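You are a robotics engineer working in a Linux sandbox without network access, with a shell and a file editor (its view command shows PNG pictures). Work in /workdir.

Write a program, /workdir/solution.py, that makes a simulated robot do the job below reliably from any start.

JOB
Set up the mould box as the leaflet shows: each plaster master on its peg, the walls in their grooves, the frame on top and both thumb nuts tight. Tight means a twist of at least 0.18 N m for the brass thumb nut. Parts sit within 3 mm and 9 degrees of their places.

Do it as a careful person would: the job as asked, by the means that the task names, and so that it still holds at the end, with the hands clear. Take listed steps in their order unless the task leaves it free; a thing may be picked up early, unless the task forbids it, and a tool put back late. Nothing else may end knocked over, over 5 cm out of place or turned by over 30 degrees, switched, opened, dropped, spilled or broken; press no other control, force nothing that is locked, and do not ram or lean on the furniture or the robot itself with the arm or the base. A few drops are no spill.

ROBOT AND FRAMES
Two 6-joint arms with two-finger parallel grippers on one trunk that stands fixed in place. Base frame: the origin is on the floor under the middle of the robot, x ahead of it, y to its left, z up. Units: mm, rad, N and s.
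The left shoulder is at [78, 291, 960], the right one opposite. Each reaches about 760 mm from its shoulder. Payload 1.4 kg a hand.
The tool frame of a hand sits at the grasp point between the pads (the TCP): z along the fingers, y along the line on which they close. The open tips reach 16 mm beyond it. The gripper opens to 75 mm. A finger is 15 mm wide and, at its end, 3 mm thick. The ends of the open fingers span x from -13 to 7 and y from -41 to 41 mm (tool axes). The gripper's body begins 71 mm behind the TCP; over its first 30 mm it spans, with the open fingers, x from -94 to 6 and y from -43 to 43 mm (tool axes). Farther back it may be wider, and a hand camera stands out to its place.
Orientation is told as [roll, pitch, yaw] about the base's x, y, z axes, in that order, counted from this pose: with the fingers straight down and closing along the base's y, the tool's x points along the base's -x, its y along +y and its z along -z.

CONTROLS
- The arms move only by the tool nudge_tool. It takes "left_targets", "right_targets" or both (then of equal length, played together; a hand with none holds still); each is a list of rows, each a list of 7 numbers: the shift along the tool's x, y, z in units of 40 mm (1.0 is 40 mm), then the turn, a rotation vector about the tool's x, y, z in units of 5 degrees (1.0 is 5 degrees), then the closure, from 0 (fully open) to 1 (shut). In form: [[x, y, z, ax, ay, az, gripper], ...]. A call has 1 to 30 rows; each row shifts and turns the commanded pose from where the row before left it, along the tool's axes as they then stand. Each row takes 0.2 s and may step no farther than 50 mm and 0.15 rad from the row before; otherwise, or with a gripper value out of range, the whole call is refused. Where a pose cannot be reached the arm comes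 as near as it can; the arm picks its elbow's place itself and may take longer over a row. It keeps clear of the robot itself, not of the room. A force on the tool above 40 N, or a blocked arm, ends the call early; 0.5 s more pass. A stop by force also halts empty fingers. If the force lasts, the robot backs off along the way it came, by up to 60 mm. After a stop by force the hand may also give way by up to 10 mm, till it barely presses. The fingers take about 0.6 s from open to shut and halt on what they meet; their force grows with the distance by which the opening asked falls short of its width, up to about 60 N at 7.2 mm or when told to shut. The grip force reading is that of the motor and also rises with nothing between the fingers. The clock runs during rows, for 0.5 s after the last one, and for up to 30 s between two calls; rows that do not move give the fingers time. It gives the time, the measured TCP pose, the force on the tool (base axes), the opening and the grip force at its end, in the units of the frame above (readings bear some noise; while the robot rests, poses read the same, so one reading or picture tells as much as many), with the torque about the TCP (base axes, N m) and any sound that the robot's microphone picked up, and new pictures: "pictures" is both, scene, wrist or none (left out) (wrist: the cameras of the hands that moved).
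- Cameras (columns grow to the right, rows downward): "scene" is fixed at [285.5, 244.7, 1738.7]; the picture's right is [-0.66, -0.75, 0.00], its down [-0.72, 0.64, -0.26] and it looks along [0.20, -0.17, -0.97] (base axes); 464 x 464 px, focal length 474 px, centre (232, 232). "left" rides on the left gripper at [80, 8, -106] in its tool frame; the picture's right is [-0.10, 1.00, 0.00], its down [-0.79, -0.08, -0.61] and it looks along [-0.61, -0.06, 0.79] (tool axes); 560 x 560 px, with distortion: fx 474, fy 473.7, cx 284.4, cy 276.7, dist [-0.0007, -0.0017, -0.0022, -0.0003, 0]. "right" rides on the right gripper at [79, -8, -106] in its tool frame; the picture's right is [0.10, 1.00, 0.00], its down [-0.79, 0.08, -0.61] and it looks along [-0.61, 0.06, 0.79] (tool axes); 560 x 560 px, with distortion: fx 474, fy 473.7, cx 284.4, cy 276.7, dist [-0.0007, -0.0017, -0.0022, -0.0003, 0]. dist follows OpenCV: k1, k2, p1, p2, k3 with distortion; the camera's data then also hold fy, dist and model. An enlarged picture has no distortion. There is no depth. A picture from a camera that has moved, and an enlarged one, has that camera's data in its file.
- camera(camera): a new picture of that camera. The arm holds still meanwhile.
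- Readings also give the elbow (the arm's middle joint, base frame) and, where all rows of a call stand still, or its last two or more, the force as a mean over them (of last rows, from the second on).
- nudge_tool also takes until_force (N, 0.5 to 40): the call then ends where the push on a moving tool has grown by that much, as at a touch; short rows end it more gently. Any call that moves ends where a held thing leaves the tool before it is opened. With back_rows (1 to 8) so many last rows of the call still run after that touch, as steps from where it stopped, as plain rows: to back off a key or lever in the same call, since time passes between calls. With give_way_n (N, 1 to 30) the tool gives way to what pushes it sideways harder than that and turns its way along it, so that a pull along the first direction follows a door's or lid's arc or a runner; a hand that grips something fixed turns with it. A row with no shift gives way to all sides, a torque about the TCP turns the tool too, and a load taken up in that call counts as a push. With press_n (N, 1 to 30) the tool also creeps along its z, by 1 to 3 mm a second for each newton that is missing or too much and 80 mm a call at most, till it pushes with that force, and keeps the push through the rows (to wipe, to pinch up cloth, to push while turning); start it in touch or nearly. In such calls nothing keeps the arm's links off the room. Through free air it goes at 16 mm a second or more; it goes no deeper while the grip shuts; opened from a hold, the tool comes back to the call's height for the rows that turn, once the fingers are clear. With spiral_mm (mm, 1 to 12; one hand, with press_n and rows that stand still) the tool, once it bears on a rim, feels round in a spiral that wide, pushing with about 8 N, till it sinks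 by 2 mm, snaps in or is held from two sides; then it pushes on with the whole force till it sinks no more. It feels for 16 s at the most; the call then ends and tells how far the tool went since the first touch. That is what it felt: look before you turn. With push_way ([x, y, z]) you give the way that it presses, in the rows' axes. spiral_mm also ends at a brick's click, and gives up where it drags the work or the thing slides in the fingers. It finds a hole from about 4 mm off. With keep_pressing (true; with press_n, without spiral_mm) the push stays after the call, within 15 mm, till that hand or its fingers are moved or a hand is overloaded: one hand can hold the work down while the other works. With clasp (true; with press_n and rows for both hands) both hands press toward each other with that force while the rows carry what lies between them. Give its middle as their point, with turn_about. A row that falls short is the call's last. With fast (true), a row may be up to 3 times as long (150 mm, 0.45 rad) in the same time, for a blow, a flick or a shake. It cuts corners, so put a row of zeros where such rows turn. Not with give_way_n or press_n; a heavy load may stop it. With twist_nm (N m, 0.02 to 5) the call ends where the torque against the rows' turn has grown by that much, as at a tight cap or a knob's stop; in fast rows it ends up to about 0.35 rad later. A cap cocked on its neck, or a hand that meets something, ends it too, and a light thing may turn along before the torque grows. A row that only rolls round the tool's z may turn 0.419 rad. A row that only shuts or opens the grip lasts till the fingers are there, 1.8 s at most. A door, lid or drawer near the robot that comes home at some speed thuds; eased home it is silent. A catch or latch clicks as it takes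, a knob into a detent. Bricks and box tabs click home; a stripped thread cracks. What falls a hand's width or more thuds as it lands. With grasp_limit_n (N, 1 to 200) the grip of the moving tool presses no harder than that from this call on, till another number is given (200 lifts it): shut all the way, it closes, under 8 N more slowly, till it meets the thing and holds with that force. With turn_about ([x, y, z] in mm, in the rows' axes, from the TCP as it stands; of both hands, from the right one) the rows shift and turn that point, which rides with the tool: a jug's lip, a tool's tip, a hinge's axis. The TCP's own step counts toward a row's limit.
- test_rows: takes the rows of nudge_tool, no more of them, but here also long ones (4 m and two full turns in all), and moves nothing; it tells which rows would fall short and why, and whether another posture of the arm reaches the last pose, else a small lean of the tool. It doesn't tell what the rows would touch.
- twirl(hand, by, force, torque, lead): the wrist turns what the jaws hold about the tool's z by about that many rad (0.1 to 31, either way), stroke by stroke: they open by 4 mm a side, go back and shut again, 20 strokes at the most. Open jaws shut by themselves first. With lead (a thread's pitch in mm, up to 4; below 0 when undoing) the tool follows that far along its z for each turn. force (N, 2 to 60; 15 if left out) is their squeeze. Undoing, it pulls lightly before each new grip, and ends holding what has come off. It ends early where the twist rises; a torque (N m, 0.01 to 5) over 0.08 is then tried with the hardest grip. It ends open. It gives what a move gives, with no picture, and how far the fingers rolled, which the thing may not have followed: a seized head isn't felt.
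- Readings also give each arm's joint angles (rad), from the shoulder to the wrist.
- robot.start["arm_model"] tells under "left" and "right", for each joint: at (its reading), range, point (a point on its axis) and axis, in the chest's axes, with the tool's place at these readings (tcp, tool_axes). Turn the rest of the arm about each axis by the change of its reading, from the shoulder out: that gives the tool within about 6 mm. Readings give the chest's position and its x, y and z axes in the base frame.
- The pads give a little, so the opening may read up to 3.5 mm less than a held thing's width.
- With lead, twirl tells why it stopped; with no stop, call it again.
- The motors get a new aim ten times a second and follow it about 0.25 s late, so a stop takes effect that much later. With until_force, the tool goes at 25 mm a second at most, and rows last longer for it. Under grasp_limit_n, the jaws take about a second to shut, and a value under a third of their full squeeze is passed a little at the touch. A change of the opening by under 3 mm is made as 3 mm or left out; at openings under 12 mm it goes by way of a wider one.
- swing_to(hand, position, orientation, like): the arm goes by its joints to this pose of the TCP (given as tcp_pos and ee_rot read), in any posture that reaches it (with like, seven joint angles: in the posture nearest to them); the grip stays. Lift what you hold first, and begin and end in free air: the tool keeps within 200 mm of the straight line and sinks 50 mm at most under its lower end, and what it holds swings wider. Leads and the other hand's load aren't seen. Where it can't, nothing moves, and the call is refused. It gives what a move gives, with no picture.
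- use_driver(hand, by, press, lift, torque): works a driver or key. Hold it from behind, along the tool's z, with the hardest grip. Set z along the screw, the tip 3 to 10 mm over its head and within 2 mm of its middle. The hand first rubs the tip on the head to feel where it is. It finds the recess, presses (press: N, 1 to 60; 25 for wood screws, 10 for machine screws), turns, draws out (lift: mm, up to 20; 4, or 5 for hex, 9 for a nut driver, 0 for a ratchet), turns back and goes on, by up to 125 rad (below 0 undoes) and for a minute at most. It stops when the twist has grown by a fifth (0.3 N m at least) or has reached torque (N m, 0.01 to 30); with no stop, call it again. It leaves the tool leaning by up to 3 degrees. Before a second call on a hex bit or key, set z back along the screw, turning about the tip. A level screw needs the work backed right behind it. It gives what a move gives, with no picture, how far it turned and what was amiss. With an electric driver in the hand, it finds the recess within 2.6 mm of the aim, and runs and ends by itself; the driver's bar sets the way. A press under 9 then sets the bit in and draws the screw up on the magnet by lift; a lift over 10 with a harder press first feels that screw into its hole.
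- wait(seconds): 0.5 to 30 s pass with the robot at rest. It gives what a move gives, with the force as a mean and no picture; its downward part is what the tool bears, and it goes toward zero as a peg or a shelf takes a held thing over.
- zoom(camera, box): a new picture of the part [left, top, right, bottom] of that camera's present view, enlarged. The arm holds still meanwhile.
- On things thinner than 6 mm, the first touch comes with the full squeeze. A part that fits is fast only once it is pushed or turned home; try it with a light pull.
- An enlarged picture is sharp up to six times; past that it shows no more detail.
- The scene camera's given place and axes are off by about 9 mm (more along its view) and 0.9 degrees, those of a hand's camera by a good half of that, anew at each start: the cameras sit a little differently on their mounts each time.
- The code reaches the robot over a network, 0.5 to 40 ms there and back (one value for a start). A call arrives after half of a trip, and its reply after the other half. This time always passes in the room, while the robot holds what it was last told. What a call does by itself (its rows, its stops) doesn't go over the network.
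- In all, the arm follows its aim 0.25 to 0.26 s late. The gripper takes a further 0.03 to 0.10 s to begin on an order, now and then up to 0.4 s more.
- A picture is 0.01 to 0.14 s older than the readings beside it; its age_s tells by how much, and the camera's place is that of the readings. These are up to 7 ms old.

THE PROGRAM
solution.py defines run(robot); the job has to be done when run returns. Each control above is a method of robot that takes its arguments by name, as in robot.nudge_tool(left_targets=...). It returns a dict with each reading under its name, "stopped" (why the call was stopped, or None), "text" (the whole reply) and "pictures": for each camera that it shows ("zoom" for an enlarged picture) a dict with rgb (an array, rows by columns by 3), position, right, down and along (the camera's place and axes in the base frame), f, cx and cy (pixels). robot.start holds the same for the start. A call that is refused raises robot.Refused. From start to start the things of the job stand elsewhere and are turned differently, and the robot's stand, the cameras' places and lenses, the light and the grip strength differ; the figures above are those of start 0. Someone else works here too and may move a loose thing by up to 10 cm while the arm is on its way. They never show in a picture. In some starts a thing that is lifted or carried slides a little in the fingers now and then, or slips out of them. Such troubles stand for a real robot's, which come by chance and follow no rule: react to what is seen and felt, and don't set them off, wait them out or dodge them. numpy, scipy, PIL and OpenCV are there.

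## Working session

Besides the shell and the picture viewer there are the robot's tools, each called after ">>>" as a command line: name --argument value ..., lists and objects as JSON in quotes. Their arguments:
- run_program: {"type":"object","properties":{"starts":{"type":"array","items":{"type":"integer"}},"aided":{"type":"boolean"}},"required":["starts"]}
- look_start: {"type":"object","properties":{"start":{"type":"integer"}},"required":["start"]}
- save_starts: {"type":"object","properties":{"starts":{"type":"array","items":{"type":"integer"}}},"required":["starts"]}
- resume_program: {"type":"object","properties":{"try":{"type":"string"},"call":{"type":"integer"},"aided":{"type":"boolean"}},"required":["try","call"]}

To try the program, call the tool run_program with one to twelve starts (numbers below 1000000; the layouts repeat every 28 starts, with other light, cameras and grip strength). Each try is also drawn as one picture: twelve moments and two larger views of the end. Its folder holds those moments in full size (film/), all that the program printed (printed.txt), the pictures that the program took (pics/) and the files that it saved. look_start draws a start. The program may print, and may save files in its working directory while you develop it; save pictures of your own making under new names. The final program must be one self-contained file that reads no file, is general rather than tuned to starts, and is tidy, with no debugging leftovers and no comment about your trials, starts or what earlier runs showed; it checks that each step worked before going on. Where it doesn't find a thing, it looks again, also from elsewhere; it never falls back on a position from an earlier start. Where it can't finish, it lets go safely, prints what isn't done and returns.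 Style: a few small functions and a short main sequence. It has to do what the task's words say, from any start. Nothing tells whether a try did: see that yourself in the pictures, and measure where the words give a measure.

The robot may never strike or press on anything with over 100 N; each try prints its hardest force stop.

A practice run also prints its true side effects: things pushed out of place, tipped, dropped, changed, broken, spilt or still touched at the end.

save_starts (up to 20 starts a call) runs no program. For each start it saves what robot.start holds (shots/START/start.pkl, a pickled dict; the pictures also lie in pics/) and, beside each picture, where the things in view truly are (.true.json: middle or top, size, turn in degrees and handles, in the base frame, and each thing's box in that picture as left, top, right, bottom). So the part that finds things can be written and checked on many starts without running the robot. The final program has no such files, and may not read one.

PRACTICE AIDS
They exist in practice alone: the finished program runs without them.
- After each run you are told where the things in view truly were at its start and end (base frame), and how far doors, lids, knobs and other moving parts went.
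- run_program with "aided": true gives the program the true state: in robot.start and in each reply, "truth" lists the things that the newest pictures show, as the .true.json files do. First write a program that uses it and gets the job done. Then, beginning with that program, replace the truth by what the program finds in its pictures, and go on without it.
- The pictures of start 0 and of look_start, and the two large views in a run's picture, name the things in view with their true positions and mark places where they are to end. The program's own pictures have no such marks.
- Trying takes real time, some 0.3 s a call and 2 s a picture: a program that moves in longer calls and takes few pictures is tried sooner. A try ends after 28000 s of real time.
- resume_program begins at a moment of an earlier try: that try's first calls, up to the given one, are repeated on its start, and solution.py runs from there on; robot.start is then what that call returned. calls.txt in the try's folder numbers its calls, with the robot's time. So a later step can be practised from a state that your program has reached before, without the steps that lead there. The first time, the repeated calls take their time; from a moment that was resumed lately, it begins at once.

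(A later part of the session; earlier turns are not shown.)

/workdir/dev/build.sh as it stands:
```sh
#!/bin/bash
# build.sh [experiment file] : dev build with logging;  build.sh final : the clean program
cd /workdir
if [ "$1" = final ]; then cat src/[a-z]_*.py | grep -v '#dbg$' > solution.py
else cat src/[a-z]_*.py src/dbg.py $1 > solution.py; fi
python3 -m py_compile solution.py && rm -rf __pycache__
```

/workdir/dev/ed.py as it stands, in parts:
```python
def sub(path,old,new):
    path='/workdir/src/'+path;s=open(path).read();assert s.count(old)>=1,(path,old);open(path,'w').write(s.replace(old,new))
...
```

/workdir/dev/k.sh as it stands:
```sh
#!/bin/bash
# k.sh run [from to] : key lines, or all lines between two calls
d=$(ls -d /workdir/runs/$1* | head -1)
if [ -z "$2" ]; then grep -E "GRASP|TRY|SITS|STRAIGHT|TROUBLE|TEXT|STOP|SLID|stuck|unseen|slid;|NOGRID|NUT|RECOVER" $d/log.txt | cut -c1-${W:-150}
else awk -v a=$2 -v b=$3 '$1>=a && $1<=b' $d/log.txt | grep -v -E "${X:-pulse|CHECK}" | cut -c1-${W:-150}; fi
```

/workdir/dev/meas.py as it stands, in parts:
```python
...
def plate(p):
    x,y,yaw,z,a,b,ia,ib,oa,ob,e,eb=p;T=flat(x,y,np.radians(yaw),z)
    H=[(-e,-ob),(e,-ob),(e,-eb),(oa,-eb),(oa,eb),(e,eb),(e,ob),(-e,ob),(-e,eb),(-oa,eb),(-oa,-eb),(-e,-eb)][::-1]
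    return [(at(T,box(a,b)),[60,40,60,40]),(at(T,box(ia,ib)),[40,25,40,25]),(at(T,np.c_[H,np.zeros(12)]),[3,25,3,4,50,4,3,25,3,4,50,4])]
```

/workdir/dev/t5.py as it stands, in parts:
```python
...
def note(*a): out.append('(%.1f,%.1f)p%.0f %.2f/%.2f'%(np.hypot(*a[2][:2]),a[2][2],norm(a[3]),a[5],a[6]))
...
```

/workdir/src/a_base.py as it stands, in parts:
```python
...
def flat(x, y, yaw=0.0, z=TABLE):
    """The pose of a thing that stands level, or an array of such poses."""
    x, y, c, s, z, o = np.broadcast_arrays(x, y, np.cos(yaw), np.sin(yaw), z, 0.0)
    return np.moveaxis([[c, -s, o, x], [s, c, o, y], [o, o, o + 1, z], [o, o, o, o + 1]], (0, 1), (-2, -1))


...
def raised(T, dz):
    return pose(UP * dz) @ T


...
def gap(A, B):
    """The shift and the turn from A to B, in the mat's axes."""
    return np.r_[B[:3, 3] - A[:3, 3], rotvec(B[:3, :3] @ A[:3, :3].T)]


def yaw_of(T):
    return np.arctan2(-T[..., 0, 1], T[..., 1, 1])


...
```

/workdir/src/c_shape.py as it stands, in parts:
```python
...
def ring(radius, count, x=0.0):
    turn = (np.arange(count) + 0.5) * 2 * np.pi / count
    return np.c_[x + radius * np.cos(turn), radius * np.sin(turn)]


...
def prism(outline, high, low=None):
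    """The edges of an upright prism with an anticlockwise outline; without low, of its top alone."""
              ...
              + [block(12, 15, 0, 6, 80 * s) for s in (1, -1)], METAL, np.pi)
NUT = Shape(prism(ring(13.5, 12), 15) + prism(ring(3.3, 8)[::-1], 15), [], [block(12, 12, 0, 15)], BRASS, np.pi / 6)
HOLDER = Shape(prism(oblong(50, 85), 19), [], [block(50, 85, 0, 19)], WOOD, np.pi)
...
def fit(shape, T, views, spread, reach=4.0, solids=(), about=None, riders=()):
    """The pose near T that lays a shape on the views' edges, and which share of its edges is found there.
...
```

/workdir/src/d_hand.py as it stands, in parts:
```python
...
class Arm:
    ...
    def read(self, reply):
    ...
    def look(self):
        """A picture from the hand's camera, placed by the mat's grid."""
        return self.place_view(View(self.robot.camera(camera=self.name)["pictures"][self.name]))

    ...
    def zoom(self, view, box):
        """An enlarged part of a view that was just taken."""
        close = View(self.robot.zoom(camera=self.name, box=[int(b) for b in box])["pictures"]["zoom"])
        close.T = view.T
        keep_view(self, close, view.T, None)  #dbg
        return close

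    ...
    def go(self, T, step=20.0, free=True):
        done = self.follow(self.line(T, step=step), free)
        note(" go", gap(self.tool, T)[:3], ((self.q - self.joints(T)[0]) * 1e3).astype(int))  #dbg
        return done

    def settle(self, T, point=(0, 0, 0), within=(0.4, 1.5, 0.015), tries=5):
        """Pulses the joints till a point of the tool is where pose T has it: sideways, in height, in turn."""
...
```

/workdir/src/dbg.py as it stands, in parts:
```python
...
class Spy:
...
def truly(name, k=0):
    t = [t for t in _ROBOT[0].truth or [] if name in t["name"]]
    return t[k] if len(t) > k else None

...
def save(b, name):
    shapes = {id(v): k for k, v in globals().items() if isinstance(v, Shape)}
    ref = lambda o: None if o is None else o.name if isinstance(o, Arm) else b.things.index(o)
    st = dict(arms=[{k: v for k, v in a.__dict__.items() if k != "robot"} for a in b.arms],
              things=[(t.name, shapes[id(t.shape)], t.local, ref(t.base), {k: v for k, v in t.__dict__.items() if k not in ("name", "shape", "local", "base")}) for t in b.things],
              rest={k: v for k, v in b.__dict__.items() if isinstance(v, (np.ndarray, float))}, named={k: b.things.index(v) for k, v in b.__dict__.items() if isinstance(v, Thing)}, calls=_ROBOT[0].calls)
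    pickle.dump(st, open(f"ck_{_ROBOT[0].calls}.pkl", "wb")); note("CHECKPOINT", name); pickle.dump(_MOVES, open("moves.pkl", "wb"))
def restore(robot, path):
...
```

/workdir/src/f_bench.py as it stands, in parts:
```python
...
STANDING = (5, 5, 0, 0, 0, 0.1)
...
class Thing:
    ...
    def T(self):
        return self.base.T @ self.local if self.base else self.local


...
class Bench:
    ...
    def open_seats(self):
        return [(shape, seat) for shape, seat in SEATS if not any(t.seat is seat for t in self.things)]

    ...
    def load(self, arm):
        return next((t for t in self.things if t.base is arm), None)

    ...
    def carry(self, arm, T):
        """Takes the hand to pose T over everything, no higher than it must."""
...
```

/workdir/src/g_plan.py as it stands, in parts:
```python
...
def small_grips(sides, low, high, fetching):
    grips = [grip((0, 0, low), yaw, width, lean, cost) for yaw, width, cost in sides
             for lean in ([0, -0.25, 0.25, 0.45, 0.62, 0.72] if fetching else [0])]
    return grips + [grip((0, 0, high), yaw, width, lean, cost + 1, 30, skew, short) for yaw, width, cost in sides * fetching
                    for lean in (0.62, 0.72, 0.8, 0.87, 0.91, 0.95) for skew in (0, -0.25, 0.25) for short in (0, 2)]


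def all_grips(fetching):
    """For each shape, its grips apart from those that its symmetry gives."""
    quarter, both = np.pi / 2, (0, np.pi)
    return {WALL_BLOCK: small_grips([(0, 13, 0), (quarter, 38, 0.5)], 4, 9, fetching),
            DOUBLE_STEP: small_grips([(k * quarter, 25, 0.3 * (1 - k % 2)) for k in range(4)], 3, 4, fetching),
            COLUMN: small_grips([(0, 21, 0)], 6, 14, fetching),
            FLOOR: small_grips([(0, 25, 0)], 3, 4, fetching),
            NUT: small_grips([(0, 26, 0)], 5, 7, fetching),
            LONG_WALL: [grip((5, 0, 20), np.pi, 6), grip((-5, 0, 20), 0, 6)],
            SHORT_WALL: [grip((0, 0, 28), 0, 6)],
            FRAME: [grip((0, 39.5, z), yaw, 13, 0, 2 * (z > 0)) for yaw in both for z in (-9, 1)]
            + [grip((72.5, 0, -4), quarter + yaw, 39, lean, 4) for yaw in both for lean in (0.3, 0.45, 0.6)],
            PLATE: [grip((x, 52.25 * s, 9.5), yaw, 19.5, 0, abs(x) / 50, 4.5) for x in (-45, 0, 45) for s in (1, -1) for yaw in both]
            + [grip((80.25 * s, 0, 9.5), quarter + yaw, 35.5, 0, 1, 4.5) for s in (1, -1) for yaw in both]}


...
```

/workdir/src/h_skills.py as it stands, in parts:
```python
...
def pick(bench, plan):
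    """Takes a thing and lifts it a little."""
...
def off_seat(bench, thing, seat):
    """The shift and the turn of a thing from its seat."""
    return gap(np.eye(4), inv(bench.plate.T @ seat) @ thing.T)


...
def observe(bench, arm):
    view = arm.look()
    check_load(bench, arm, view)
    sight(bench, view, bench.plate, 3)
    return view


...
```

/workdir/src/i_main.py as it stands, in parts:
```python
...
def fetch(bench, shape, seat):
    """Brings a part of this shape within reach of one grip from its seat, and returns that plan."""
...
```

View /workdir/start0/pics/000_scene.png

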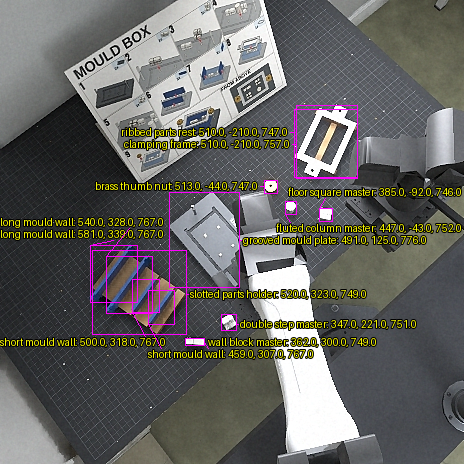

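```bash
cd /workdir && ls runs/023_start7 | grep -v -E "^(v|o)[0-9]" | head -40; cat runs/023_start7/printed.txt | tail; python3 - <<'E'
import pickle,glob
for r in ('7','13'):
    f=sorted(glob.glob(f'/workdir/runs/023_start{r}/v*.pkl'))[-1]
    d=pickle.load(open(f,'rb'))
    print(f)
    for t in d['truth']: print(t)
E
dev/k.sh 023_start7 320 342
```

```text
calls.txt
ck_103.pkl
ck_113.pkl
ck_130.pkl
ck_144.pkl
ck_160.pkl
ck_171.pkl
ck_188.pkl
ck_211.pkl
ck_228.pkl
ck_242.pkl
ck_257.pkl
ck_268.pkl
ck_296.pkl
ck_324.pkl
ck_340.pkl
ck_356.pkl
ck_380.pkl
ck_42.pkl
ck_87.pkl
film
film.png
log.txt
moves.pkl
pics
printed.txt
solution.py
/workdir/runs/023_start7/v100.pkl
{'name': 'grooved mould plate', 'centre': [418.0, 86.0, 776.0], 'size': [196.0, 124.0, 72.0], 'yaw': -52.0, 'tilt': 0, 'foot_top_z': [740.0, 812.0]}
{'name': 'wall block master', 'centre': [415.0, 116.0, 763.0], 'size': [38.0, 13.0, 19.0], 'yaw': 128.0, 'tilt': 0, 'foot_top_z': [754.0, 773.0]}
{'name': 'double step master', 'centre': [447.0, 72.0, 765.0], 'size': [25.0, 25.0, 22.0], 'yaw': -53.0, 'tilt': 0, 'foot_top_z': [754.0, 776.0]}
{'name': 'fluted column master', 'centre': [418.0, 54.0, 766.0], 'size': [21.0, 21.0, 24.0], 'yaw': -179.0, 'tilt': 0, 'foot_top_z': [754.0, 778.0]}
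{'name': 'floor square master', 'centre': [388.0, 98.0, 760.0], 'size': [25.0, 25.0, 12.0], 'yaw': -53.0, 'tilt': 0, 'foot_top_z': [754.0, 766.0]}
{'name': 'long mould wall', 'centre': [386.0, 62.0, 770.0], 'size': [136.0, 6.0, 44.0], 'yaw': 128.0, 'tilt': 1, 'foot_top_z': [748.0, 792.0]}
{'name': 'short mould wall', 'centre': [382.0, 132.0, 770.0], 'size': [76.0, 6.0, 44.0], 'yaw': -142.0, 'tilt': 0, 'foot_top_z': [748.0, 792.0]}
{'name': 'long mould wall', 'centre': [449.0, 109.0, 770.0], 'size': [136.0, 6.0, 44.0], 'yaw': -52.0, 'tilt': 0, 'foot_top_z': [748.0, 792.0]}
{'name': 'short mould wall', 'centre': [453.0, 38.0, 770.0], 'size': [76.0, 6.0, 44.0], 'yaw': 38.0, 'tilt': 1, 'foot_top_z': [748.0, 793.0]}
{'name': 'clamping frame', 'centre': [418.0, 85.0, 795.0], 'size': [184.0, 92.0, 6.0], 'yaw': -52.0, 'tilt': 1, 'foot_top_z': [792.0, 799.0]}
{'name': 'brass thumb nut', 'centre': [396.0, -79.0, 747.0], 'size': [27.0, 27.0, 15.0], 'yaw': 57.0, 'tilt': 0, 'foot_top_z': [740.0, 755.0]}
{'name': 'brass thumb nut', 'centre': [370.0, 229.0, 747.0], 'size': [27.0, 27.0, 15.0], 'yaw': -45.0, 'tilt': 0, 'foot_top_z': [740.0, 755.0]}
{'name': 'ribbed parts rest', 'centre': [574.0, -170.0, 747.0], 'size': [132.0, 100.0, 14.0], 'yaw': -90.0, 'tilt': 0, 'foot_top_z': [740.0, 754.0]}
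{'name': 'leaflet', 'centre': [770.0, 47.0, 873.0], 'size': [420.0, 193.0, 265.0], 'yaw': -91.0, 'tilt': 0, 'foot_top_z': [740.0, 1005.0]}
{'name': 'slotted parts holder', 'centre': [591.0, 362.0, 749.0], 'size': [100.0, 170.0, 19.0], 'yaw': -90.0, 'tilt': 0, 'foot_top_z': [740.0, 759.0]}
/workdir/runs/023_start13/v099.pkl
{'name': 'grooved mould plate', 'centre': [344.0, 96.0, 776.0], 'size': [196.0, 124.0, 72.0], 'yaw': -52.0, 'tilt': 0, 'foot_top_z': [740.0, 812.0]}
{'name': 'wall block master', 'centre': [341.0, 127.0, 763.0], 'size': [38.0, 13.0, 19.0], 'yaw': -52.0, 'tilt': 0, 'foot_top_z': [754.0, 773.0]}
{'name': 'double step master', 'centre': [373.0, 83.0, 765.0], 'size': [25.0, 25.0, 22.0], 'yaw': -52.0, 'tilt': 0, 'foot_top_z': [754.0, 776.0]}
{'name': 'fluted column master', 'centre': [344.0, 66.0, 766.0], 'size': [21.0, 21.0, 24.0], 'yaw': -152.0, 'tilt': 0, 'foot_top_z': [754.0, 778.0]}
{'name': 'floor square master', 'centre': [314.0, 108.0, 760.0], 'size': [25.0, 25.0, 12.0], 'yaw': -52.0, 'tilt': 0, 'foot_top_z': [754.0, 766.0]}
{'name': 'long mould wall', 'centre': [313.0, 72.0, 770.0], 'size': [136.0, 6.0, 44.0], 'yaw': 129.0, 'tilt': 0, 'foot_top_z': [748.0, 792.0]}
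{'name': 'short mould wall', 'centre': [308.0, 143.0, 770.0], 'size': [76.0, 6.0, 44.0], 'yaw': -142.0, 'tilt': 0, 'foot_top_z': [748.0, 792.0]}
{'name': 'long mould wall', 'centre': [374.0, 121.0, 770.0], 'size': [136.0, 6.0, 44.0], 'yaw': -52.0, 'tilt': 0, 'foot_top_z': [748.0, 792.0]}
{'name': 'short mould wall', 'centre': [381.0, 51.0, 770.0], 'size': [76.0, 6.0, 44.0], 'yaw': -142.0, 'tilt': 0, 'foot_top_z': [748.0, 792.0]}
{'name': 'clamping frame', 'centre': [345.0, 97.0, 795.0], 'size': [184.0, 92.0, 6.0], 'yaw': -52.0, 'tilt': 0, 'foot_top_z': [792.0, 798.0]}
{'name': 'brass thumb nut', 'centre': [474.0, 105.0, 747.0], 'size': [27.0, 27.0, 15.0], 'yaw': -148.0, 'tilt': 0, 'foot_top_z': [740.0, 755.0]}
{'name': 'brass thumb nut', 'centre': [539.0, 206.0, 747.0], 'size': [27.0, 27.0, 15.0], 'yaw': 151.0, 'tilt': 0, 'foot_top_z': [740.0, 755.0]}
{'name': 'ribbed parts rest', 'centre': [515.0, -75.0, 747.0], 'size': [132.0, 100.0, 14.0], 'yaw': -85.0, 'tilt': 0, 'foot_top_z': [740.0, 754.0]}
{'name': 'slotted parts holder', 'centre': [523.0, 378.0, 749.0], 'size': [100.0, 170.0, 19.0], 'yaw': -82.0, 'tilt': 0, 'foot_top_z': [740.0, 759.0]}
322  grip 0 -> 5.1 51.1
322   grasp miss (0.6,-0.8,0) (0.8,0.2,0)
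323  go (3.1,0,1.2) (0,-8,21,-9,0,1)
324  VIEW 87  (0.1,0.2,-0.5)
324  load short wall (0.2,-0.1,0.5) (0.2,0,-0.8) s 0.97 T[0.8,0.1,-0.1 y-0 t1]
325 left carry (442,54,866) h 815.52 room 12.58 miss (1.1,1.3,-5.7)
326  VIEW 88  (3.8,-2.1,-0.5)
326  load short wall (0.1,0.1,-0.4) (0,0,0) s 0.97 T[1.2,0.7,-0.1 y-0 t2]
326  sight plate (-0.1,0.1,0) (0,0,0) s 0.91 T[0.6,-0.1,0.0 y-0 t0]
326  sight plate (0,0,0) (0,0,0) s 0.91 T[0.6,-0.1,0.0 y-0 t0]
327  go (3.1,-0.1,-1.6) (3,-18,28,-11,0,-2)
328  VIEW 89  (0.4,0.1,0.2)
328  load short wall (0.1,0,-0.2) (0,0,0) s 0.95 T[1.2,0.4,-0.3 y-0 t0]
328  sight plate (0,0,0) (0,0,0) s 0.9 T[0.6,-0.1,0.0 y-0 t0]
333   before (-1.3,1.6,43.9) (0,0,0.1)
334  go (0.9,0.4,-0.1) (1,-4,9,-4,-1,3)
334   landed (-1,0.2,38.6) (-0.1,0.1,0.1) 5.36
335  VIEW 90  (0.3,1.3,-0.5)
335  load short wall (0.1,0.1,-0.2) (0.1,-0.1,0) s 0.96 T[1.3,0.4,-0.1 y0 t0]
335  sight plate (0,0,0) (0,0,-0.1) s 0.63 T[0.6,-0.0,0.0 y-0 t0]
335   TRY 0 short wall (0.3,1.1,37.9) (0.1,0,0.4) depth 6.05 F (3.2,-0.2,0.4)
336  go (0.6,0.7,-5.8) (1,-19,12,0,0,5)
336   down (-0.8,-0.4,1.8) (-0.4,-0.1,0.2) F (2.7,0.5,1.2)
338  grip 11.6 -> 11.1 0.1
339  go (1.9,-1.5,0.2) (0,-12,24,-11,0,-1)
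340  VIEW 91  (0.1,0.1,0.1)
340  sight plate (-0.7,-0.1,0) (0,0,0.1) s 0.63 T[-0.1,-0.1,0.0 y-0 t0]
340 SEATED short wall
340  sight short wall (0.1,0.1,0.7) (-0.3,0.1,0.1) s 0.82 T[1.3,0.5,-2.3 y-0 t1]
340   SITS short wall True (0.1,0,0.7) (-0.1,0.2,0.1) T[1.3,0.5,-2.3 y-0 t1]
340  sight long wall (-0.1,0.1,-0.2) (-0.1,0,0) s 0.94 T[1.1,0.1,-0.2 y-0 t0]
340   SITS long wall True (0.2,0,-0.2) (0.1,0,0) T[1.1,0.1,-0.2 y-0 t0]
340  sight long wall (0,0,0.5) (-0.6,0.6,0) s 0.86 T[-0.0,1.1,0.5 y-0 t0]
340   SITS long wall True (0,0,0.5) (-0.8,-0.1,0) T[-0.0,1.1,0.5 y-0 t0]
340  sight short wall (0,0,0) (0,0,0) s 0.03 T[-0.3,0.5,0.0 y-0 t0]
340   SITS short wall False (0,0,0) (0,0,0) T[-0.3,0.5,0.0 y-0 t0]
340  sight short wall (0.1,0.1,0.6) (-0.3,0.1,0.1) s 0.81 T[1.3,0.5,-2.4 y-0 t1]
340   SITS short wall True (0.1,0,0.6) (-0.1,0.2,0.1) T[1.3,0.5,-2.4 y-0 t1]
340 GRASP frame right cost 1.41 at (562.6,-154.5) lean 0.0 to (405.6,101.2)
341 left carry (240,380,960) h 833.73 room 14.47 miss (3.9,0.2,-2.3)
342 right carry (523,-154,816) h 816.0 room 25.0 miss (3.2,1.1,-0.8)
```

```bash
cd /workdir && cat > dev/e17.py <<'E'
def run(robot):
    robot=Spy(robot);b=restore(robot,'/workdir/runs/023_start13/ck_388.pkl')
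    shape,seat=b.open_seats()[0]
    plan=fetch(b,shape,seat)
    thing,arm=plan.thing,plan.arm
    turned=inv(b.plate.T)@plan.goal
    pick(b,plan); save(b,'picked')
    goal=lambda h: raised(b.plate.T@turned,h)@inv(thing.local)
    b.carry(arm,goal(14+30)); v=observe(b,arm)
    arm.go(goal(14+7)); v=observe(b,arm)
    arm.settle(goal(14+3), thing.local[:3, 3], (0.5, 1.3, 0.01), 5)
    note("before", off_seat(b,thing,turned)[:3], np.degrees(off_seat(b,thing,turned)[3:]), arm.push)
    save(b,'above')
    for h in (10,6,2,-2):
        arm.go(goal(h),3,False)
        note("h",h, off_seat(b,thing,turned)[:3], np.degrees(off_seat(b,thing,turned)[3:]), arm.push)
        v=observe(b,arm)
        note(truly('nut',0),truly('nut',1))
    arm.zoom(v,(180,180,400,400))
    save(b,'pressed')
    r=robot.twirl(hand=arm.name,by=6.3,lead=1.0,torque=0.25); arm.read(r)
    note(r['text']); v=arm.look(); note(truly('nut',0),truly('nut',1)); note(gap(arm.tool,goal(0))[:3])
E
dev/build.sh dev/e17.py
```

```text
(no output)
```

>>> resume_program --try "023_start13" --call 388 --aided true

```text
start 13: the program crashed; ended at 601 s after 3 calls; force stops 0; side effects: none; picture: runs/026_start13/film.png
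truly, at the start (base frame, mm): grooved mould plate middle [344.0, 193.0, 776.0], turned -101.0 degrees; wall block master middle [497.0, 468.0, 749.0], turned -3.0 degrees; double step master middle [448.0, 499.0, 751.0], turned -179.0 degrees; fluted column master middle [704.0, -1.0, 752.0], turned -129.0 degrees; floor square master middle [620.0, 165.0, 746.0], turned 171.0 degrees; long mould wall middle [597.0, 382.0, 767.0], turned -83.0 degrees; short mould wall middle [514.0, 372.0, 767.0], turned -83.0 degrees; long mould wall middle [555.0, 377.0, 767.0], turned -83.0 degrees; short mould wall middle [472.0, 367.0, 767.0], turned -83.0 degrees; clamping frame middle [515.0, -75.0, 757.0], turned -85.0 degrees; brass thumb nut middle [474.0, 105.0, 747.0], turned -148.0 degrees; brass thumb nut middle [539.0, 206.0, 747.0], turned 151.0 degrees; ribbed parts rest middle [515.0, -75.0, 747.0], turned -85.0 degrees; slotted parts holder middle [535.0, 374.0, 749.0], turned -83.0 degrees; door middle [-150.0, 772.0, 999.0], turned to 0.0 degrees (shut 0.0, open 100.0)
truly, at the end (base frame, mm): grooved mould plate middle [344.0, 96.0, 776.0], turned -52.0 degrees; double step master middle [373.0, 83.0, 765.0], turned -52.0 degrees; fluted column master middle [344.0, 66.0, 766.0], turned -152.0 degrees; floor square master middle [314.0, 108.0, 760.0], turned -52.0 degrees; short mould wall middle [308.0, 143.0, 770.0], turned -142.0 degrees; short mould wall middle [381.0, 51.0, 770.0], turned -142.0 degrees; clamping frame middle [345.0, 97.0, 795.0], turned -52.0 degrees; brass thumb nut middle [474.0, 105.0, 747.0], turned -148.0 degrees; brass thumb nut middle [539.0, 206.0, 747.0], turned 151.0 degrees; ribbed parts rest middle [515.0, -75.0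, 747.0], turned -85.0 degrees; slotted parts holder middle [523.0, 378.0, 749.0], turned -82.0 degrees; leaflet middle [769.0, 275.0, 873.0], turned -85.0 degrees
truly, parts that move: door turns from 0 (shut) to 100 (open) degrees: 0 at the start, 0 to 0 on the way, 0 at the end
Traceback (most recent call last):
  File "solution.py", line 1753, in run
    pick(b,plan); save(b,'picked')
    ~~~~^^^^^^^^
  File "solution.py", line 1425, in pick
    thing.local, thing.base = grasp(bench, plan, 25 if thing.shape in SMALL_SHAPES else 45), arm
                              ~~~~~^^^^^^^^^^^^^^^^^^^^^^^^^^^^^^^^^^^^^^^^^^^^^^^^^^^^^^^^
  File "solution.py", line 1409, in grasp
    seek(bench, arm.look(), thing)
    ~~~~^^^^^^^^^^^^^^^^^^^^^^^^^^
  File "solution.py", line 1311, in seek
    expect(sight(bench, view, thing, 5, others=others), f"the {thing.name} is not where it was", Lost)
    ~~~~~~^^^^^^^^^^^^^^^^^^^^^^^^^^^^^^^^^^^^^^^^^^^^^^^^^^^^^^^^^^^^^^^^^^^^^^^^^^^^^^^^^^^^^^^^^^^^
  File "solution.py", line 35, in expect
    raise kind(otherwise)
<run_path>.Lost: the thumb nut is not where it was
```

```bash
cd /workdir && cat runs/026_start13/log.txt; grep -n "nut" runs/023_start13/log.txt | head; cat dev/o.py; python3 dev/o.py 026_start13 1 560 0
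```

```text
388 GRASP thumb nut left cost 1.71 at (461.6,122.2) lean 0.0 to (281.5,176.5)
389 right carry (240,-380,960) h 841.85 room 25.0 miss (-0.6,2,-4.6)
390 left carry (461,121,816) h 816.0 room 25.0 miss (0.5,-3.7,-0.8)
391  VIEW 0  (1.1,1.5,0.9)
391  sight thumb nut (-0.5,-1,0) (0,0,-2) s 0.44 T[-0.6,0.8,0.5 y-9 t0]
# o.py run cols size n[:k[:which]] ... : views with the fitted edges; k = enlargement round fit number which
exec(open('/workdir/dev/lib.py').read())
R=glob.glob('/workdir/runs/'+sys.argv[1])[0];S=int(sys.argv[3]);ims=[]
for a in sys.argv[4:]:
    n,k,w=(a.split(':')+['1','-1'][len(a.split(':'))-1:])[:3];n,k,w=int(n),float(k),int(w);v=load(R,n)
    it=[x for f in sorted(glob.glob(f'{R}/o{n:03d}_*.pkl'),key=lambda f:int(f.split('_')[-1][:-4])) for x in pickle.load(open(f,'rb'))]
    P=[v.project(at(T,globals()[s].edges[m[:len(globals()[s].edges)] if len(m)==len(globals()[s].edges) else slice(None),0])) for s,T,m in it]
    b=int(560/k);c=np.median(P[w],0) if P and len(P[w]) else np.array([280,200]);o=(c-b/2).astype(int).clip(0,560-b)
    im=cv2.resize(v.rgb[o[1]:o[1]+b,o[0]:o[0]+b,::-1],(S,S),interpolation=cv2.INTER_CUBIC if S>b else cv2.INTER_AREA)
    for j,p in enumerate(P):
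        for q in (p-o+.5)*S/b-.5: cv2.circle(im,tuple((q*16).round().astype(int).tolist()),12,[(0,0,255),(0,255,0),(255,0,255),(0,255,255)][j%4],-1,cv2.LINE_AA,4)
    cv2.putText(im,str(n),(4,16),0,.55,(0,255,255),1);ims.append(im)
tile(ims,int(sys.argv[2]))
```

View /workdir/v/a.png

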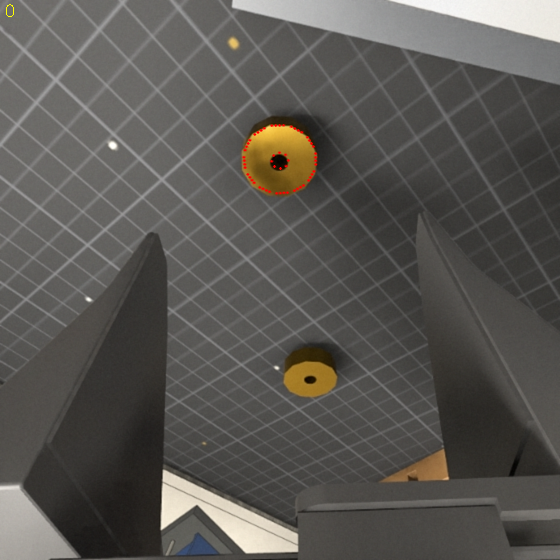

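```bash
cd /workdir && python3 dev/o.py 026_start13 2 560 0:5 && python3 - <<'E'
import cv2,numpy as np
a=cv2.imread('/workdir/v/a.png');im=cv2.imread('/workdir/runs/026_start13/v000.png')
b=cv2.resize(im[104:216,224:336],(560,560),interpolation=cv2.INTER_CUBIC)
cv2.imwrite('/workdir/v/a.png',np.hstack([a[:,:560],b]))
E
cat dev/lib.py
```

```text
import sys,glob,pickle,cv2,numpy as np,os,time
exec(''.join(open(f).read() for f in sorted(glob.glob('/workdir/src/[a-z]_*.py'))))
np.set_printoptions(precision=2, suppress=True, linewidth=200)
def note(*a): pass
def load(R,n):
    d=pickle.load(open(f'{R}/v{n:03d}.pkl','rb'));K=d['K'];T=d['T']
    v=View(dict(rgb=cv2.imread(f'{R}/v{n:03d}.png')[:,:,::-1].copy(),f=K[0,0],fy=K[1,1],cx=K[0,2]+.5,cy=K[1,2]+.5,dist=d['dist'],position=T[:3,3],right=T[:3,0],down=T[:3,1],along=T[:3,2]))
    v.d=d;v.n=n;v.width=d['width'];return v
def tri(obs):
    A=np.zeros((3,3));b=np.zeros(3);L=[]
    for v,p in obs:
        d=v.T[:3,:3]@v.rays([p])[0];d/=norm(d);M=np.eye(3)-np.outer(d,d);A+=M;b+=M@v.T[:3,3];L.append((M,v.T[:3,3]))
    X=np.linalg.solve(A,b);return X,np.array([norm(M@(X-c)) for M,c in L])
def rect(v,T,x0,x1,y0,y1,s):
    X,Y=np.meshgrid(np.arange(x0,x1,1/s),np.arange(y1,y0,-1/s))
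    P=at(T,np.stack([X,Y,0*X],-1));u=v.project(P)
    return cv2.remap(v.rgb,u.astype('f4'),None,cv2.INTER_CUBIC)[:,:,::-1].copy()
sys.path.insert(0,'/workdir/dev')
from pl import *

def overlay(v,items,solids=(),box=None,k=1):
    im=v.rgb[:,:,::-1].copy();o=np.zeros(2)
    if box is not None:
        o=np.array(box[:2]).astype(int).clip(0,560-box[2]);im=im[o[1]:o[1]+box[2],o[0]:o[0]+box[2]]
    im=cv2.resize(im,None,fx=k,fy=k,interpolation=cv2.INTER_CUBIC)
    for sh,T in items:
        for q in (v.project(at(T,sh.edges[visible_edges(sh,T,v,solids),0]))-o+.5)*k-.5: cv2.circle(im,tuple((q*16).round().astype(int).tolist()),10,(0,0,255),-1,cv2.LINE_AA,4)
    return im
def dbg_funcs():
    src=open('/workdir/src/dbg.py').read();a=src.index('def restore');b=src.index('def show')
    exec(src[a:b],globals())
dbg_funcs();_MOVES=[]
```

View /workdir/v/a.png

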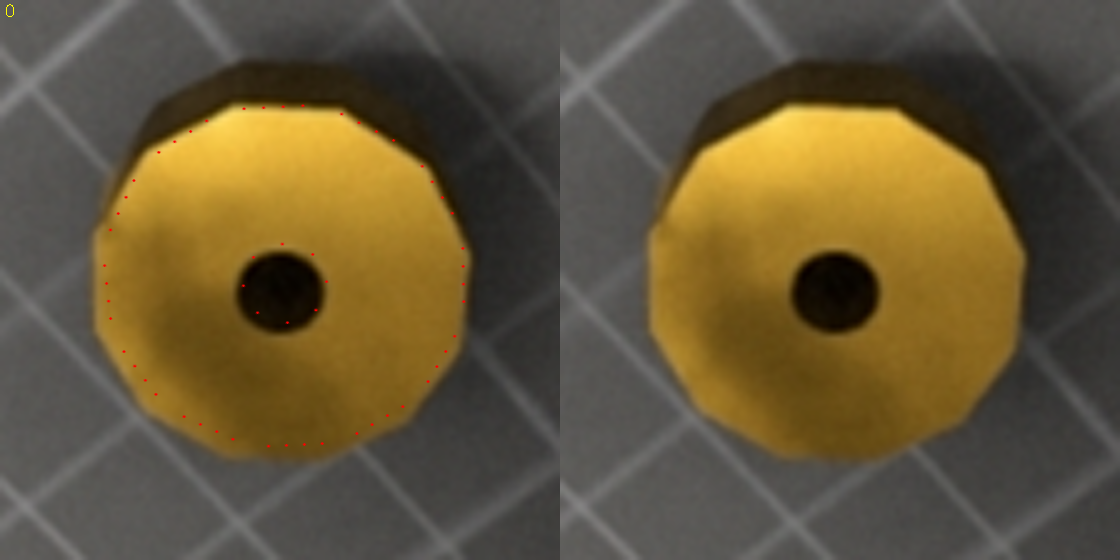

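```bash
cd /workdir && cat dev/ed.py; python3 - <<'E'
exec(open('/workdir/dev/ed.py').read())
sub('c_shape.py','prism(ring(13.5, 12), 15) + prism(ring(3.3, 8)[::-1], 15)','prism(ring(14, 12), 15) + prism(ring(3.4, 8)[::-1], 15)')
sub('g_plan.py','NUT: small_grips([(0, 26, 0)], 5, 7, fetching)','NUT: small_grips([(0, 27, 0)], 5, 7, fetching)')
E
python3 - <<'E'
exec(open('/workdir/dev/lib.py').read())
R='/workdir/runs/026_start13';v=load(R,0)
for xy in ((461.6,122.2),(526.7,221.3)):
  for a in np.radians([0,7.5,15,22.5]):
    T,s=fit(NUT,flat(*xy,a),[v],STANDING,5);print(T[:2,3],np.degrees(yaw_of(T)),s)
E
```

```text
def sub(path,old,new):
    path='/workdir/src/'+path;s=open(path).read();assert s.count(old)>=1,(path,old);open(path,'w').write(s.replace(old,new))
def between(path,a,b,new):
    path='/workdir/src/'+path;s=open(path).read();i=s.index(a);j=s.index(b,i+1) if b else len(s);open(path,'w').write(s[:i]+new+s[j:])
[461.78 121.39] -4.380013212223969 0.8336869560780317
[461.79 121.37] 11.509148376454744 0.8724132394139897
[461.78 121.36] 16.249183981373154 0.9352931385677214
[461.77 121.37] 20.00095475351196 0.9187841242436361
[526.67 223.12] -0.7840796276505959 0.9388396233692635
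[526.69 223.12] 9.327159001518066 0.9520196715839407
[526.69 223.12] 15.481083595718205 0.9711857877205533
[526.69 223.12] 20.8492706832772 0.9633339883053372
```

```bash
cd /workdir && dev/build.sh dev/e17.py
```

```text
(no output)
```

>>> resume_program --try "023_start13" --call 388 --aided true

```text
start 13: the program ran to its end; ended at 703 s after 34 calls; force stops 0; side effects: mo frame is still touched; picture: runs/027_start13/film.png
truly, at the start (base frame, mm): grooved mould plate middle [344.0, 193.0, 776.0], turned -101.0 degrees; wall block master middle [497.0, 468.0, 749.0], turned -3.0 degrees; double step master middle [448.0, 499.0, 751.0], turned -179.0 degrees; fluted column master middle [704.0, -1.0, 752.0], turned -129.0 degrees; floor square master middle [620.0, 165.0, 746.0], turned 171.0 degrees; long mould wall middle [597.0, 382.0, 767.0], turned -83.0 degrees; short mould wall middle [514.0, 372.0, 767.0], turned -83.0 degrees; long mould wall middle [555.0, 377.0, 767.0], turned -83.0 degrees; short mould wall middle [472.0, 367.0, 767.0], turned -83.0 degrees; clamping frame middle [515.0, -75.0, 757.0], turned -85.0 degrees; brass thumb nut middle [474.0, 105.0, 747.0], turned -148.0 degrees; brass thumb nut middle [539.0, 206.0, 747.0], turned 151.0 degrees; ribbed parts rest middle [515.0, -75.0, 747.0], turned -85.0 degrees; slotted parts holder middle [535.0, 374.0, 749.0], turned -83.0 degrees; door middle [-150.0, 772.0, 999.0], turned to 0.0 degrees (shut 0.0, open 100.0)
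truly, at the end (base frame, mm): grooved mould plate middle [344.0, 97.0, 776.0], turned -52.0 degrees; wall block master middle [342.0, 128.0, 763.0], turned -52.0 degrees; double step master middle [373.0, 83.0, 765.0], turned -52.0 degrees; fluted column master middle [344.0, 66.0, 766.0], turned -153.0 degrees; floor square master middle [315.0, 109.0, 760.0], turned -52.0 degrees; long mould wall middle [313.0, 73.0, 770.0], turned 128.0 degrees; long mould wall middle [375.0, 121.0, 770.0], turned -52.0 degrees; short mould wall middle [381.0, 50.0, 770.0], turned -142.0 degrees; clamping frame middle [344.0, 96.0, 795.0], turned -52.0 degrees; brass thumb nut middle [295.0, 161.0, 811.0], turned 21.0 degrees; brass thumb nut middle [539.0, 206.0, 747.0], turned 151.0 degrees; ribbed parts rest middle [515.0, -75.0, 747.0], turned -85.0 degrees; slotted parts holder middle [523.0, 378.0, 749.0], turned -82.0 degrees
truly, parts that move: door turns from 0 (shut) to 100 (open) degrees: 0 at the start, 0 to 0 on the way, 0 at the end
```

```bash
cd /workdir && cat runs/027_start13/log.txt | grep -v pulse | cut -c1-420
```

```text
388 GRASP thumb nut left cost 1.71 at (461.6,122.2) lean 0.0 to (281.5,176.5)
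389 right carry (240,-380,960) h 841.85 room 25.0 miss (-0.5,2.3,-4.5)
390 left carry (461,121,816) h 816.0 room 25.0 miss (-0.3,-3.5,-1.1)
391  VIEW 0  (0.8,1.8,0.7)
391  sight thumb nut (0.1,-0.8,0) (0,0,-3.6) s 0.9 T[0.1,1.1,0.5 y-10 t0]
392  go (-0.1,-2.1,-0.2) (-3,-2,4,-1,1,-3)
394  VIEW 1  (-0.6,-1.6,0)
394  sight thumb nut (0.1,0.1,0) (0,0,-2.4) s 0.91 T[0.1,1.2,0.5 y-13 t0]
398  go (0.1,-2.5,-1.6) (-4,-8,9,-1,2,-1)
400  grip 0 -> 25.4 25.2
400   grasp miss (1.1,-0.1,1.2) (-0.4,0,0.1)
401  go (0.9,-0.7,2.7) (0,4,2,-2,0,0)
402  VIEW 2  (-0.2,0,-0.1)
402  load thumb nut (-0.1,-0.1,-0.2) (0.1,-0.1,0) s 0.72 T[-0.1,0.9,-0.6 y-13 t0]
402 CHECKPOINT picked
403 left carry (282,177,864) h 818.4 room 14.02 miss (0.1,-5.7,0.7)
404  VIEW 3  (0.8,0.8,0.9)
404  load thumb nut (0,0,-0.5) (0,0,0) ncc 0.35 0.35 T[-0.4,0.7,-0.8 y-13 t0]
404  sight plate (0.4,0,0) (0,0,0) s 0.9 T[0.6,1.8,0.0 y0 t0]
405  go (2.1,-5.1,4) (-14,1,18,-13,0,-12)
406  VIEW 4  (-0.1,-0.9,0.1)
406  load thumb nut (0,0,0.5) (0,0,0) ncc 0.41 0.4 T[-0.0,1.3,0.5 y-13 t1]
406  sight plate (0,0,0) (0,0,0) s 0.84 T[0.6,1.8,0.0 y0 t0]
411 before (2.1,1,14.6) (0,0,0.3) (-1.1,1.3,-1.3,0,0,0.1)
411 CHECKPOINT above
412  go (-1.7,-2.2,-4.2) (-10,-9,-7,15,-1,-4)
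412 h 10 (2.7,0.6,14.2) (-0.1,0,0.3) (1,-0.7,3.3,0.1,0,0)
413  VIEW 5  (-0.6,-0.4,0.4)
413  load thumb nut (0,0,0) (0,0,0) ncc 0.51 0.51 T[0.3,1.0,-0.4 y-13 t0]
413  sight plate (0,0,0) (0,0,0) s 0.87 T[0.6,1.8,0.0 y0 t0]
413 {'name': 'brass thumb nut', 'centre': [295.0, 162.0, 820.0], 'size': [27.0, 27.0, 15.0], 'yaw': -158.0, 'tilt': 0, 'foot_top_z': [812.0, 827.0]} {'name': 'brass thumb nut', 'centre': [539.0, 206.0, 747.0], 'size': [27.0, 27.0, 15.0], 'yaw': 151.0, 'tilt': 0, 'foot_top_z': [740.0, 755.0]}
414  go (-1.1,-1.6,-7.8) (-7,-17,-13,30,-1,-4)
414 h 6 (1.9,0.6,13.8) (-0.1,0.1,0.2) (-0.8,0.7,7.1,0.1,0.1,0.1)
415  VIEW 6  (0,0,0.4)
415  load thumb nut (0,0,0) (0,0,0) ncc 0.49 0.49 T[0.3,0.9,-0.3 y-13 t0]
415  sight plate (0,0,0) (0,0,0) s 0.86 T[0.6,1.8,0.0 y0 t0]
415 {'name': 'brass thumb nut', 'centre': [295.0, 162.0, 820.0], 'size': [27.0, 27.0, 15.0], 'yaw': -158.0, 'tilt': 0, 'foot_top_z': [812.0, 827.0]} {'name': 'brass thumb nut', 'centre': [539.0, 206.0, 747.0], 'size': [27.0, 27.0, 15.0], 'yaw': 151.0, 'tilt': 0, 'foot_top_z': [740.0, 755.0]}
416  go (-1.2,-2.2,-12) (-13,-28,-19,46,-8,-8)
416 h 2 (2.2,0.8,14) (-0.3,0.4,0.3) (0.9,-0.1,9.5,0.1,0.1,0.1)
417  VIEW 7  (-0.1,-0.4,0.1)
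417  load thumb nut (0,0,0) (0,0,0) ncc 0.49 0.49 T[0.3,0.8,-0.4 y-13 t1]
417  sight plate (0,0,0) (0,0,0) s 0.85 T[0.6,1.7,0.0 y0 t0]
417 {'name': 'brass thumb nut', 'centre': [295.0, 162.0, 820.0], 'size': [27.0, 27.0, 15.0], 'yaw': -158.0, 'tilt': 1, 'foot_top_z': [812.0, 827.0]} {'name': 'brass thumb nut', 'centre': [539.0, 206.0, 747.0], 'size': [27.0, 27.0, 15.0], 'yaw': 151.0, 'tilt': 0, 'foot_top_z': [740.0, 755.0]}
418  go (-1.2,-1.3,-14.9) (-9,-37,-21,54,-6,-9)
418 h -2 (1.7,0,12.9) (-0.5,0.2,0) (2.2,0.1,13,0.1,0.1,0.1)
419  VIEW 8  (0.3,0.7,0)
419  load thumb nut (0,0,0.5) (0,0,0) ncc 0.52 0.5 T[-0.3,1.0,-0.1 y-13 t4]
419  sight plate (0,0,0) (0,0,0) s 0.85 T[0.6,1.7,0.0 y0 t0]
419 {'name': 'brass thumb nut', 'centre': [296.0, 162.0, 819.0], 'size': [27.0, 27.0, 15.0], 'yaw': -158.0, 'tilt': 4, 'foot_top_z': [811.0, 828.0]} {'name': 'brass thumb nut', 'centre': [539.0, 206.0, 747.0], 'size': [27.0, 27.0, 15.0], 'yaw': 151.0, 'tilt': 0, 'foot_top_z': [740.0, 755.0]}
420 CHECKPOINT pressed
421 TEXT twirl ['fingers rolled: 3.264', 'strokes: 5']
421 t: 703.5
left_tcp_pos: [295.4, 150.2, 795.9]
left_ee_rot: [0.017, -0.014, -2.74]
left_force: [0.6, 0.1, 3.3]
left_mean force: [0.94, 0.41, 2.88]
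left_torque: [-0.13, 0.08, 0.03]
left_width: 74.9
left_grasp_force: 0.1
left_joint angles: [0.695, 0.223, 0.0, 2.386, 0.522, 1.55, -2.046]
left_elbow: [120.0, 249.9, 1217.0]
right_tcp_pos: [254.2, -392.5, 965.3]
right_ee_rot: [0.019, 0.003, -0.016]
right_force: [-0.1, 0.1, 0.5]
right_mean force: [-0.22, 0.59, 0.25]
right_torque: [-0.07, 0.02, -0.03]
right_width: 19.7
right_grasp_force: 0.0
right_joint angles: [-0.384, -0.051, 0.0, 1.934, 1.269, 1.553, -0.368]
right_elbow: [66.0, -302.1, 1223.9]
chest position: [-0.0, 0.2, 959.9]
chest axes: [[1.0, 0.0, 0.0], [0.0, 1.0, 0.0], [0.0, 0.0, 1.0]]
fingers rolled: 3.264
strokes: 5
422  VIEW 10 NOGRID (0,0,0)
422 {'name': 'brass thumb nut', 'centre': [295.0, 161.0, 811.0], 'size': [27.0, 27.0, 15.0], 'yaw': 21.0, 'tilt': 0, 'foot_top_z': [803.0, 818.0]} {'name': 'brass thumb nut', 'centre': [539.0, 206.0, 747.0], 'size': [27.0, 27.0, 15.0], 'yaw': 151.0, 'tilt': 0, 'foot_top_z': [740.0, 755.0]}
422 (-3,10.8,21.4)
```

```bash
cd /workdir && grep pulse runs/027_start13/log.txt | cut -c1-120; tail -8 runs/027_start13/calls.txt | cut -c1-200; python3 dev/o.py 027_start13 3 420 4 8 10
```

```text
393  pulse (-0.1,-2.1,-0.2) (3,0,0,-2,-1,2) (2,0,0,0,0,8)
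395  pulse (0.8,2.9,-2.2) (-3,0,0,-2,4,-28) (-5,0,0,-3,0,-4)
396  pulse (-1.4,-2.3,-1.9) (4,0,0,0,-2,-8) (-4,0,13,0,-1,-9)
397  pulse (3.7,-3.2,0.5) (2,0,-6,-8,-2,2) (-2,0,5,-8,1,-2)
399  pulse (0.1,-2.6,-2.6) (4,5,0,-8,-2,0) (-3,-3,3,-2,-2,0)
407  pulse (2.3,-4.2,-1) (10,8,-7,-7,0,9) (-11,6,3,1,0,-9)
408  pulse (1.4,-3.9,2.2) (11,-9,0,-5,1,10) (-10,-8,2,-6,0,-9)
409  pulse (-3,-2,-1.5) (9,6,0,4,0,9) (-8,-1,2,-3,0,-2)
410  pulse (-1.5,-2.2,0.2) (9,0,0,1,0,3) (-8,0,0,-1,0,-3)
411  pulse (-1.4,-2.1,0.2) (9,5,-6,8,1,3) (-7,7,0,-5,0,-3)
415 630.7 s camera
416 633.5 s nudge_tool
417 633.5 s camera
418 636.4 s nudge_tool
419 636.4 s camera
420 637.1 s zoom
421 703.5 s twirl
422 703.5 s camera
```

View /workdir/v/a.png

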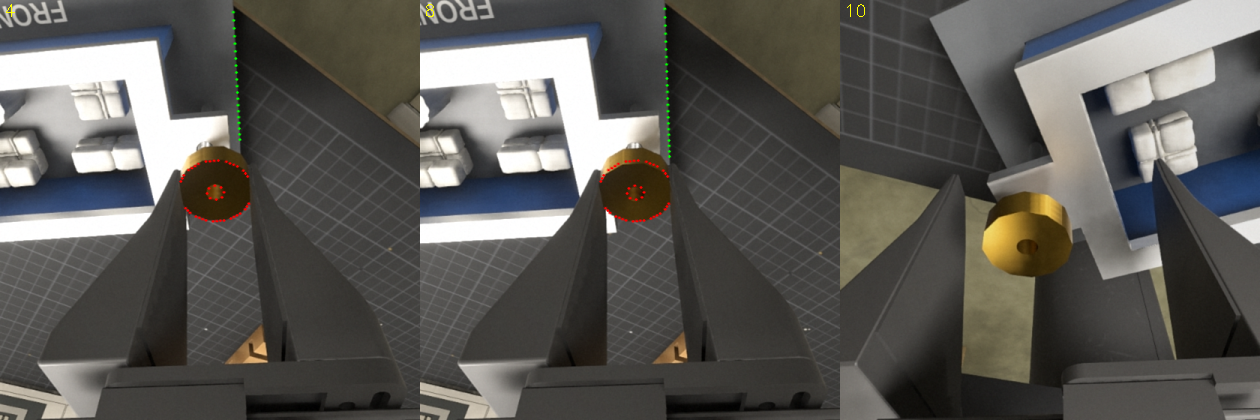

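```bash
cd /workdir && python3 - <<'E'
exec(open('/workdir/dev/lib.py').read())
np.set_printoptions(precision=3)
for n in (1,3,4,5,8):
    d=pickle.load(open(f'runs/027_start13/v{n:03d}.pkl','rb'));print(n,d['q'],d['told'][:3,3])
M=[]
for f in glob.glob('runs/02[0-3]*/moves.pkl'):
    for name,q,last,res,lead in pickle.load(open(f,'rb')):
        if abs(last[0])>0.004: M.append((name=='left',q[0],np.sign(last[0]),res[0]*np.sign(last[0])-lead[0],q[2],f.split('/')[1]=='023_start13'))
M=np.array(M,float);print(len(M))
for s in (1,-1):
  for a in np.arange(-0.8,1.4,0.2):
    m=M[(M[:,1]>=a)&(M[:,1]<a+.2)&(M[:,2]==s)]
    if len(m)>2: print(s,round(a,1),len(m),np.percentile(m[:,3]*1e3,[5,25,50,75,95]).round(1))
E
```

```text
1 [0.353 0.966 1.244 0.929 1.559 1.264] [473.4 100.9 772.2]
3 [0.371 0.174 2.118 0.85  1.552 1.051] [294.3 164.6 863.8]
4 [0.379 0.234 2.168 0.753 1.554 1.056] [291.9 163.2 837. ]
5 [0.381 0.25  2.164 0.733 1.555 1.063] [295.6 161.3 833.1]
8 [0.379 0.252 2.17  0.721 1.55  1.058] [295.9 161.2 831.4]
728
1 -0.4 16 [-21.8 -15.7 -13.   -9.2  -7.5]
1 -0.2 55 [-19.9 -11.5  -9.2  -7.1  -4.4]
1 -0.0 18 [-19.8 -16.4 -13.  -11.1  -9.4]
1 0.2 91 [-15.  -11.   -9.3  -8.2  -5.8]
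1 0.4 41 [-22.2 -14.6 -10.7  -8.2  -5.9]
1 0.6 49 [-12.4  -9.9  -8.5  -7.5  -5.2]
1 0.8 46 [-15.9 -12.6  -9.9  -8.4  -6.1]
-1 -0.6 46 [-14.  -10.7  -9.6  -7.8  -4.6]
-1 -0.4 112 [-14.7 -11.2  -8.5  -6.   -1. ]
-1 -0.2 118 [-14.3 -11.9  -9.3  -7.3  -2. ]
-1 -0.0 14 [-13.  -12.  -10.2  -7.9  -6. ]
-1 0.2 104 [-15.3 -12.6 -10.7  -8.9  -5.6]
-1 0.4 5 [-14.5 -13.4  -6.   -6.   -4.5]
-1 0.6 6 [-12.4 -11.7  -8.5  -6.6  -6. ]
```

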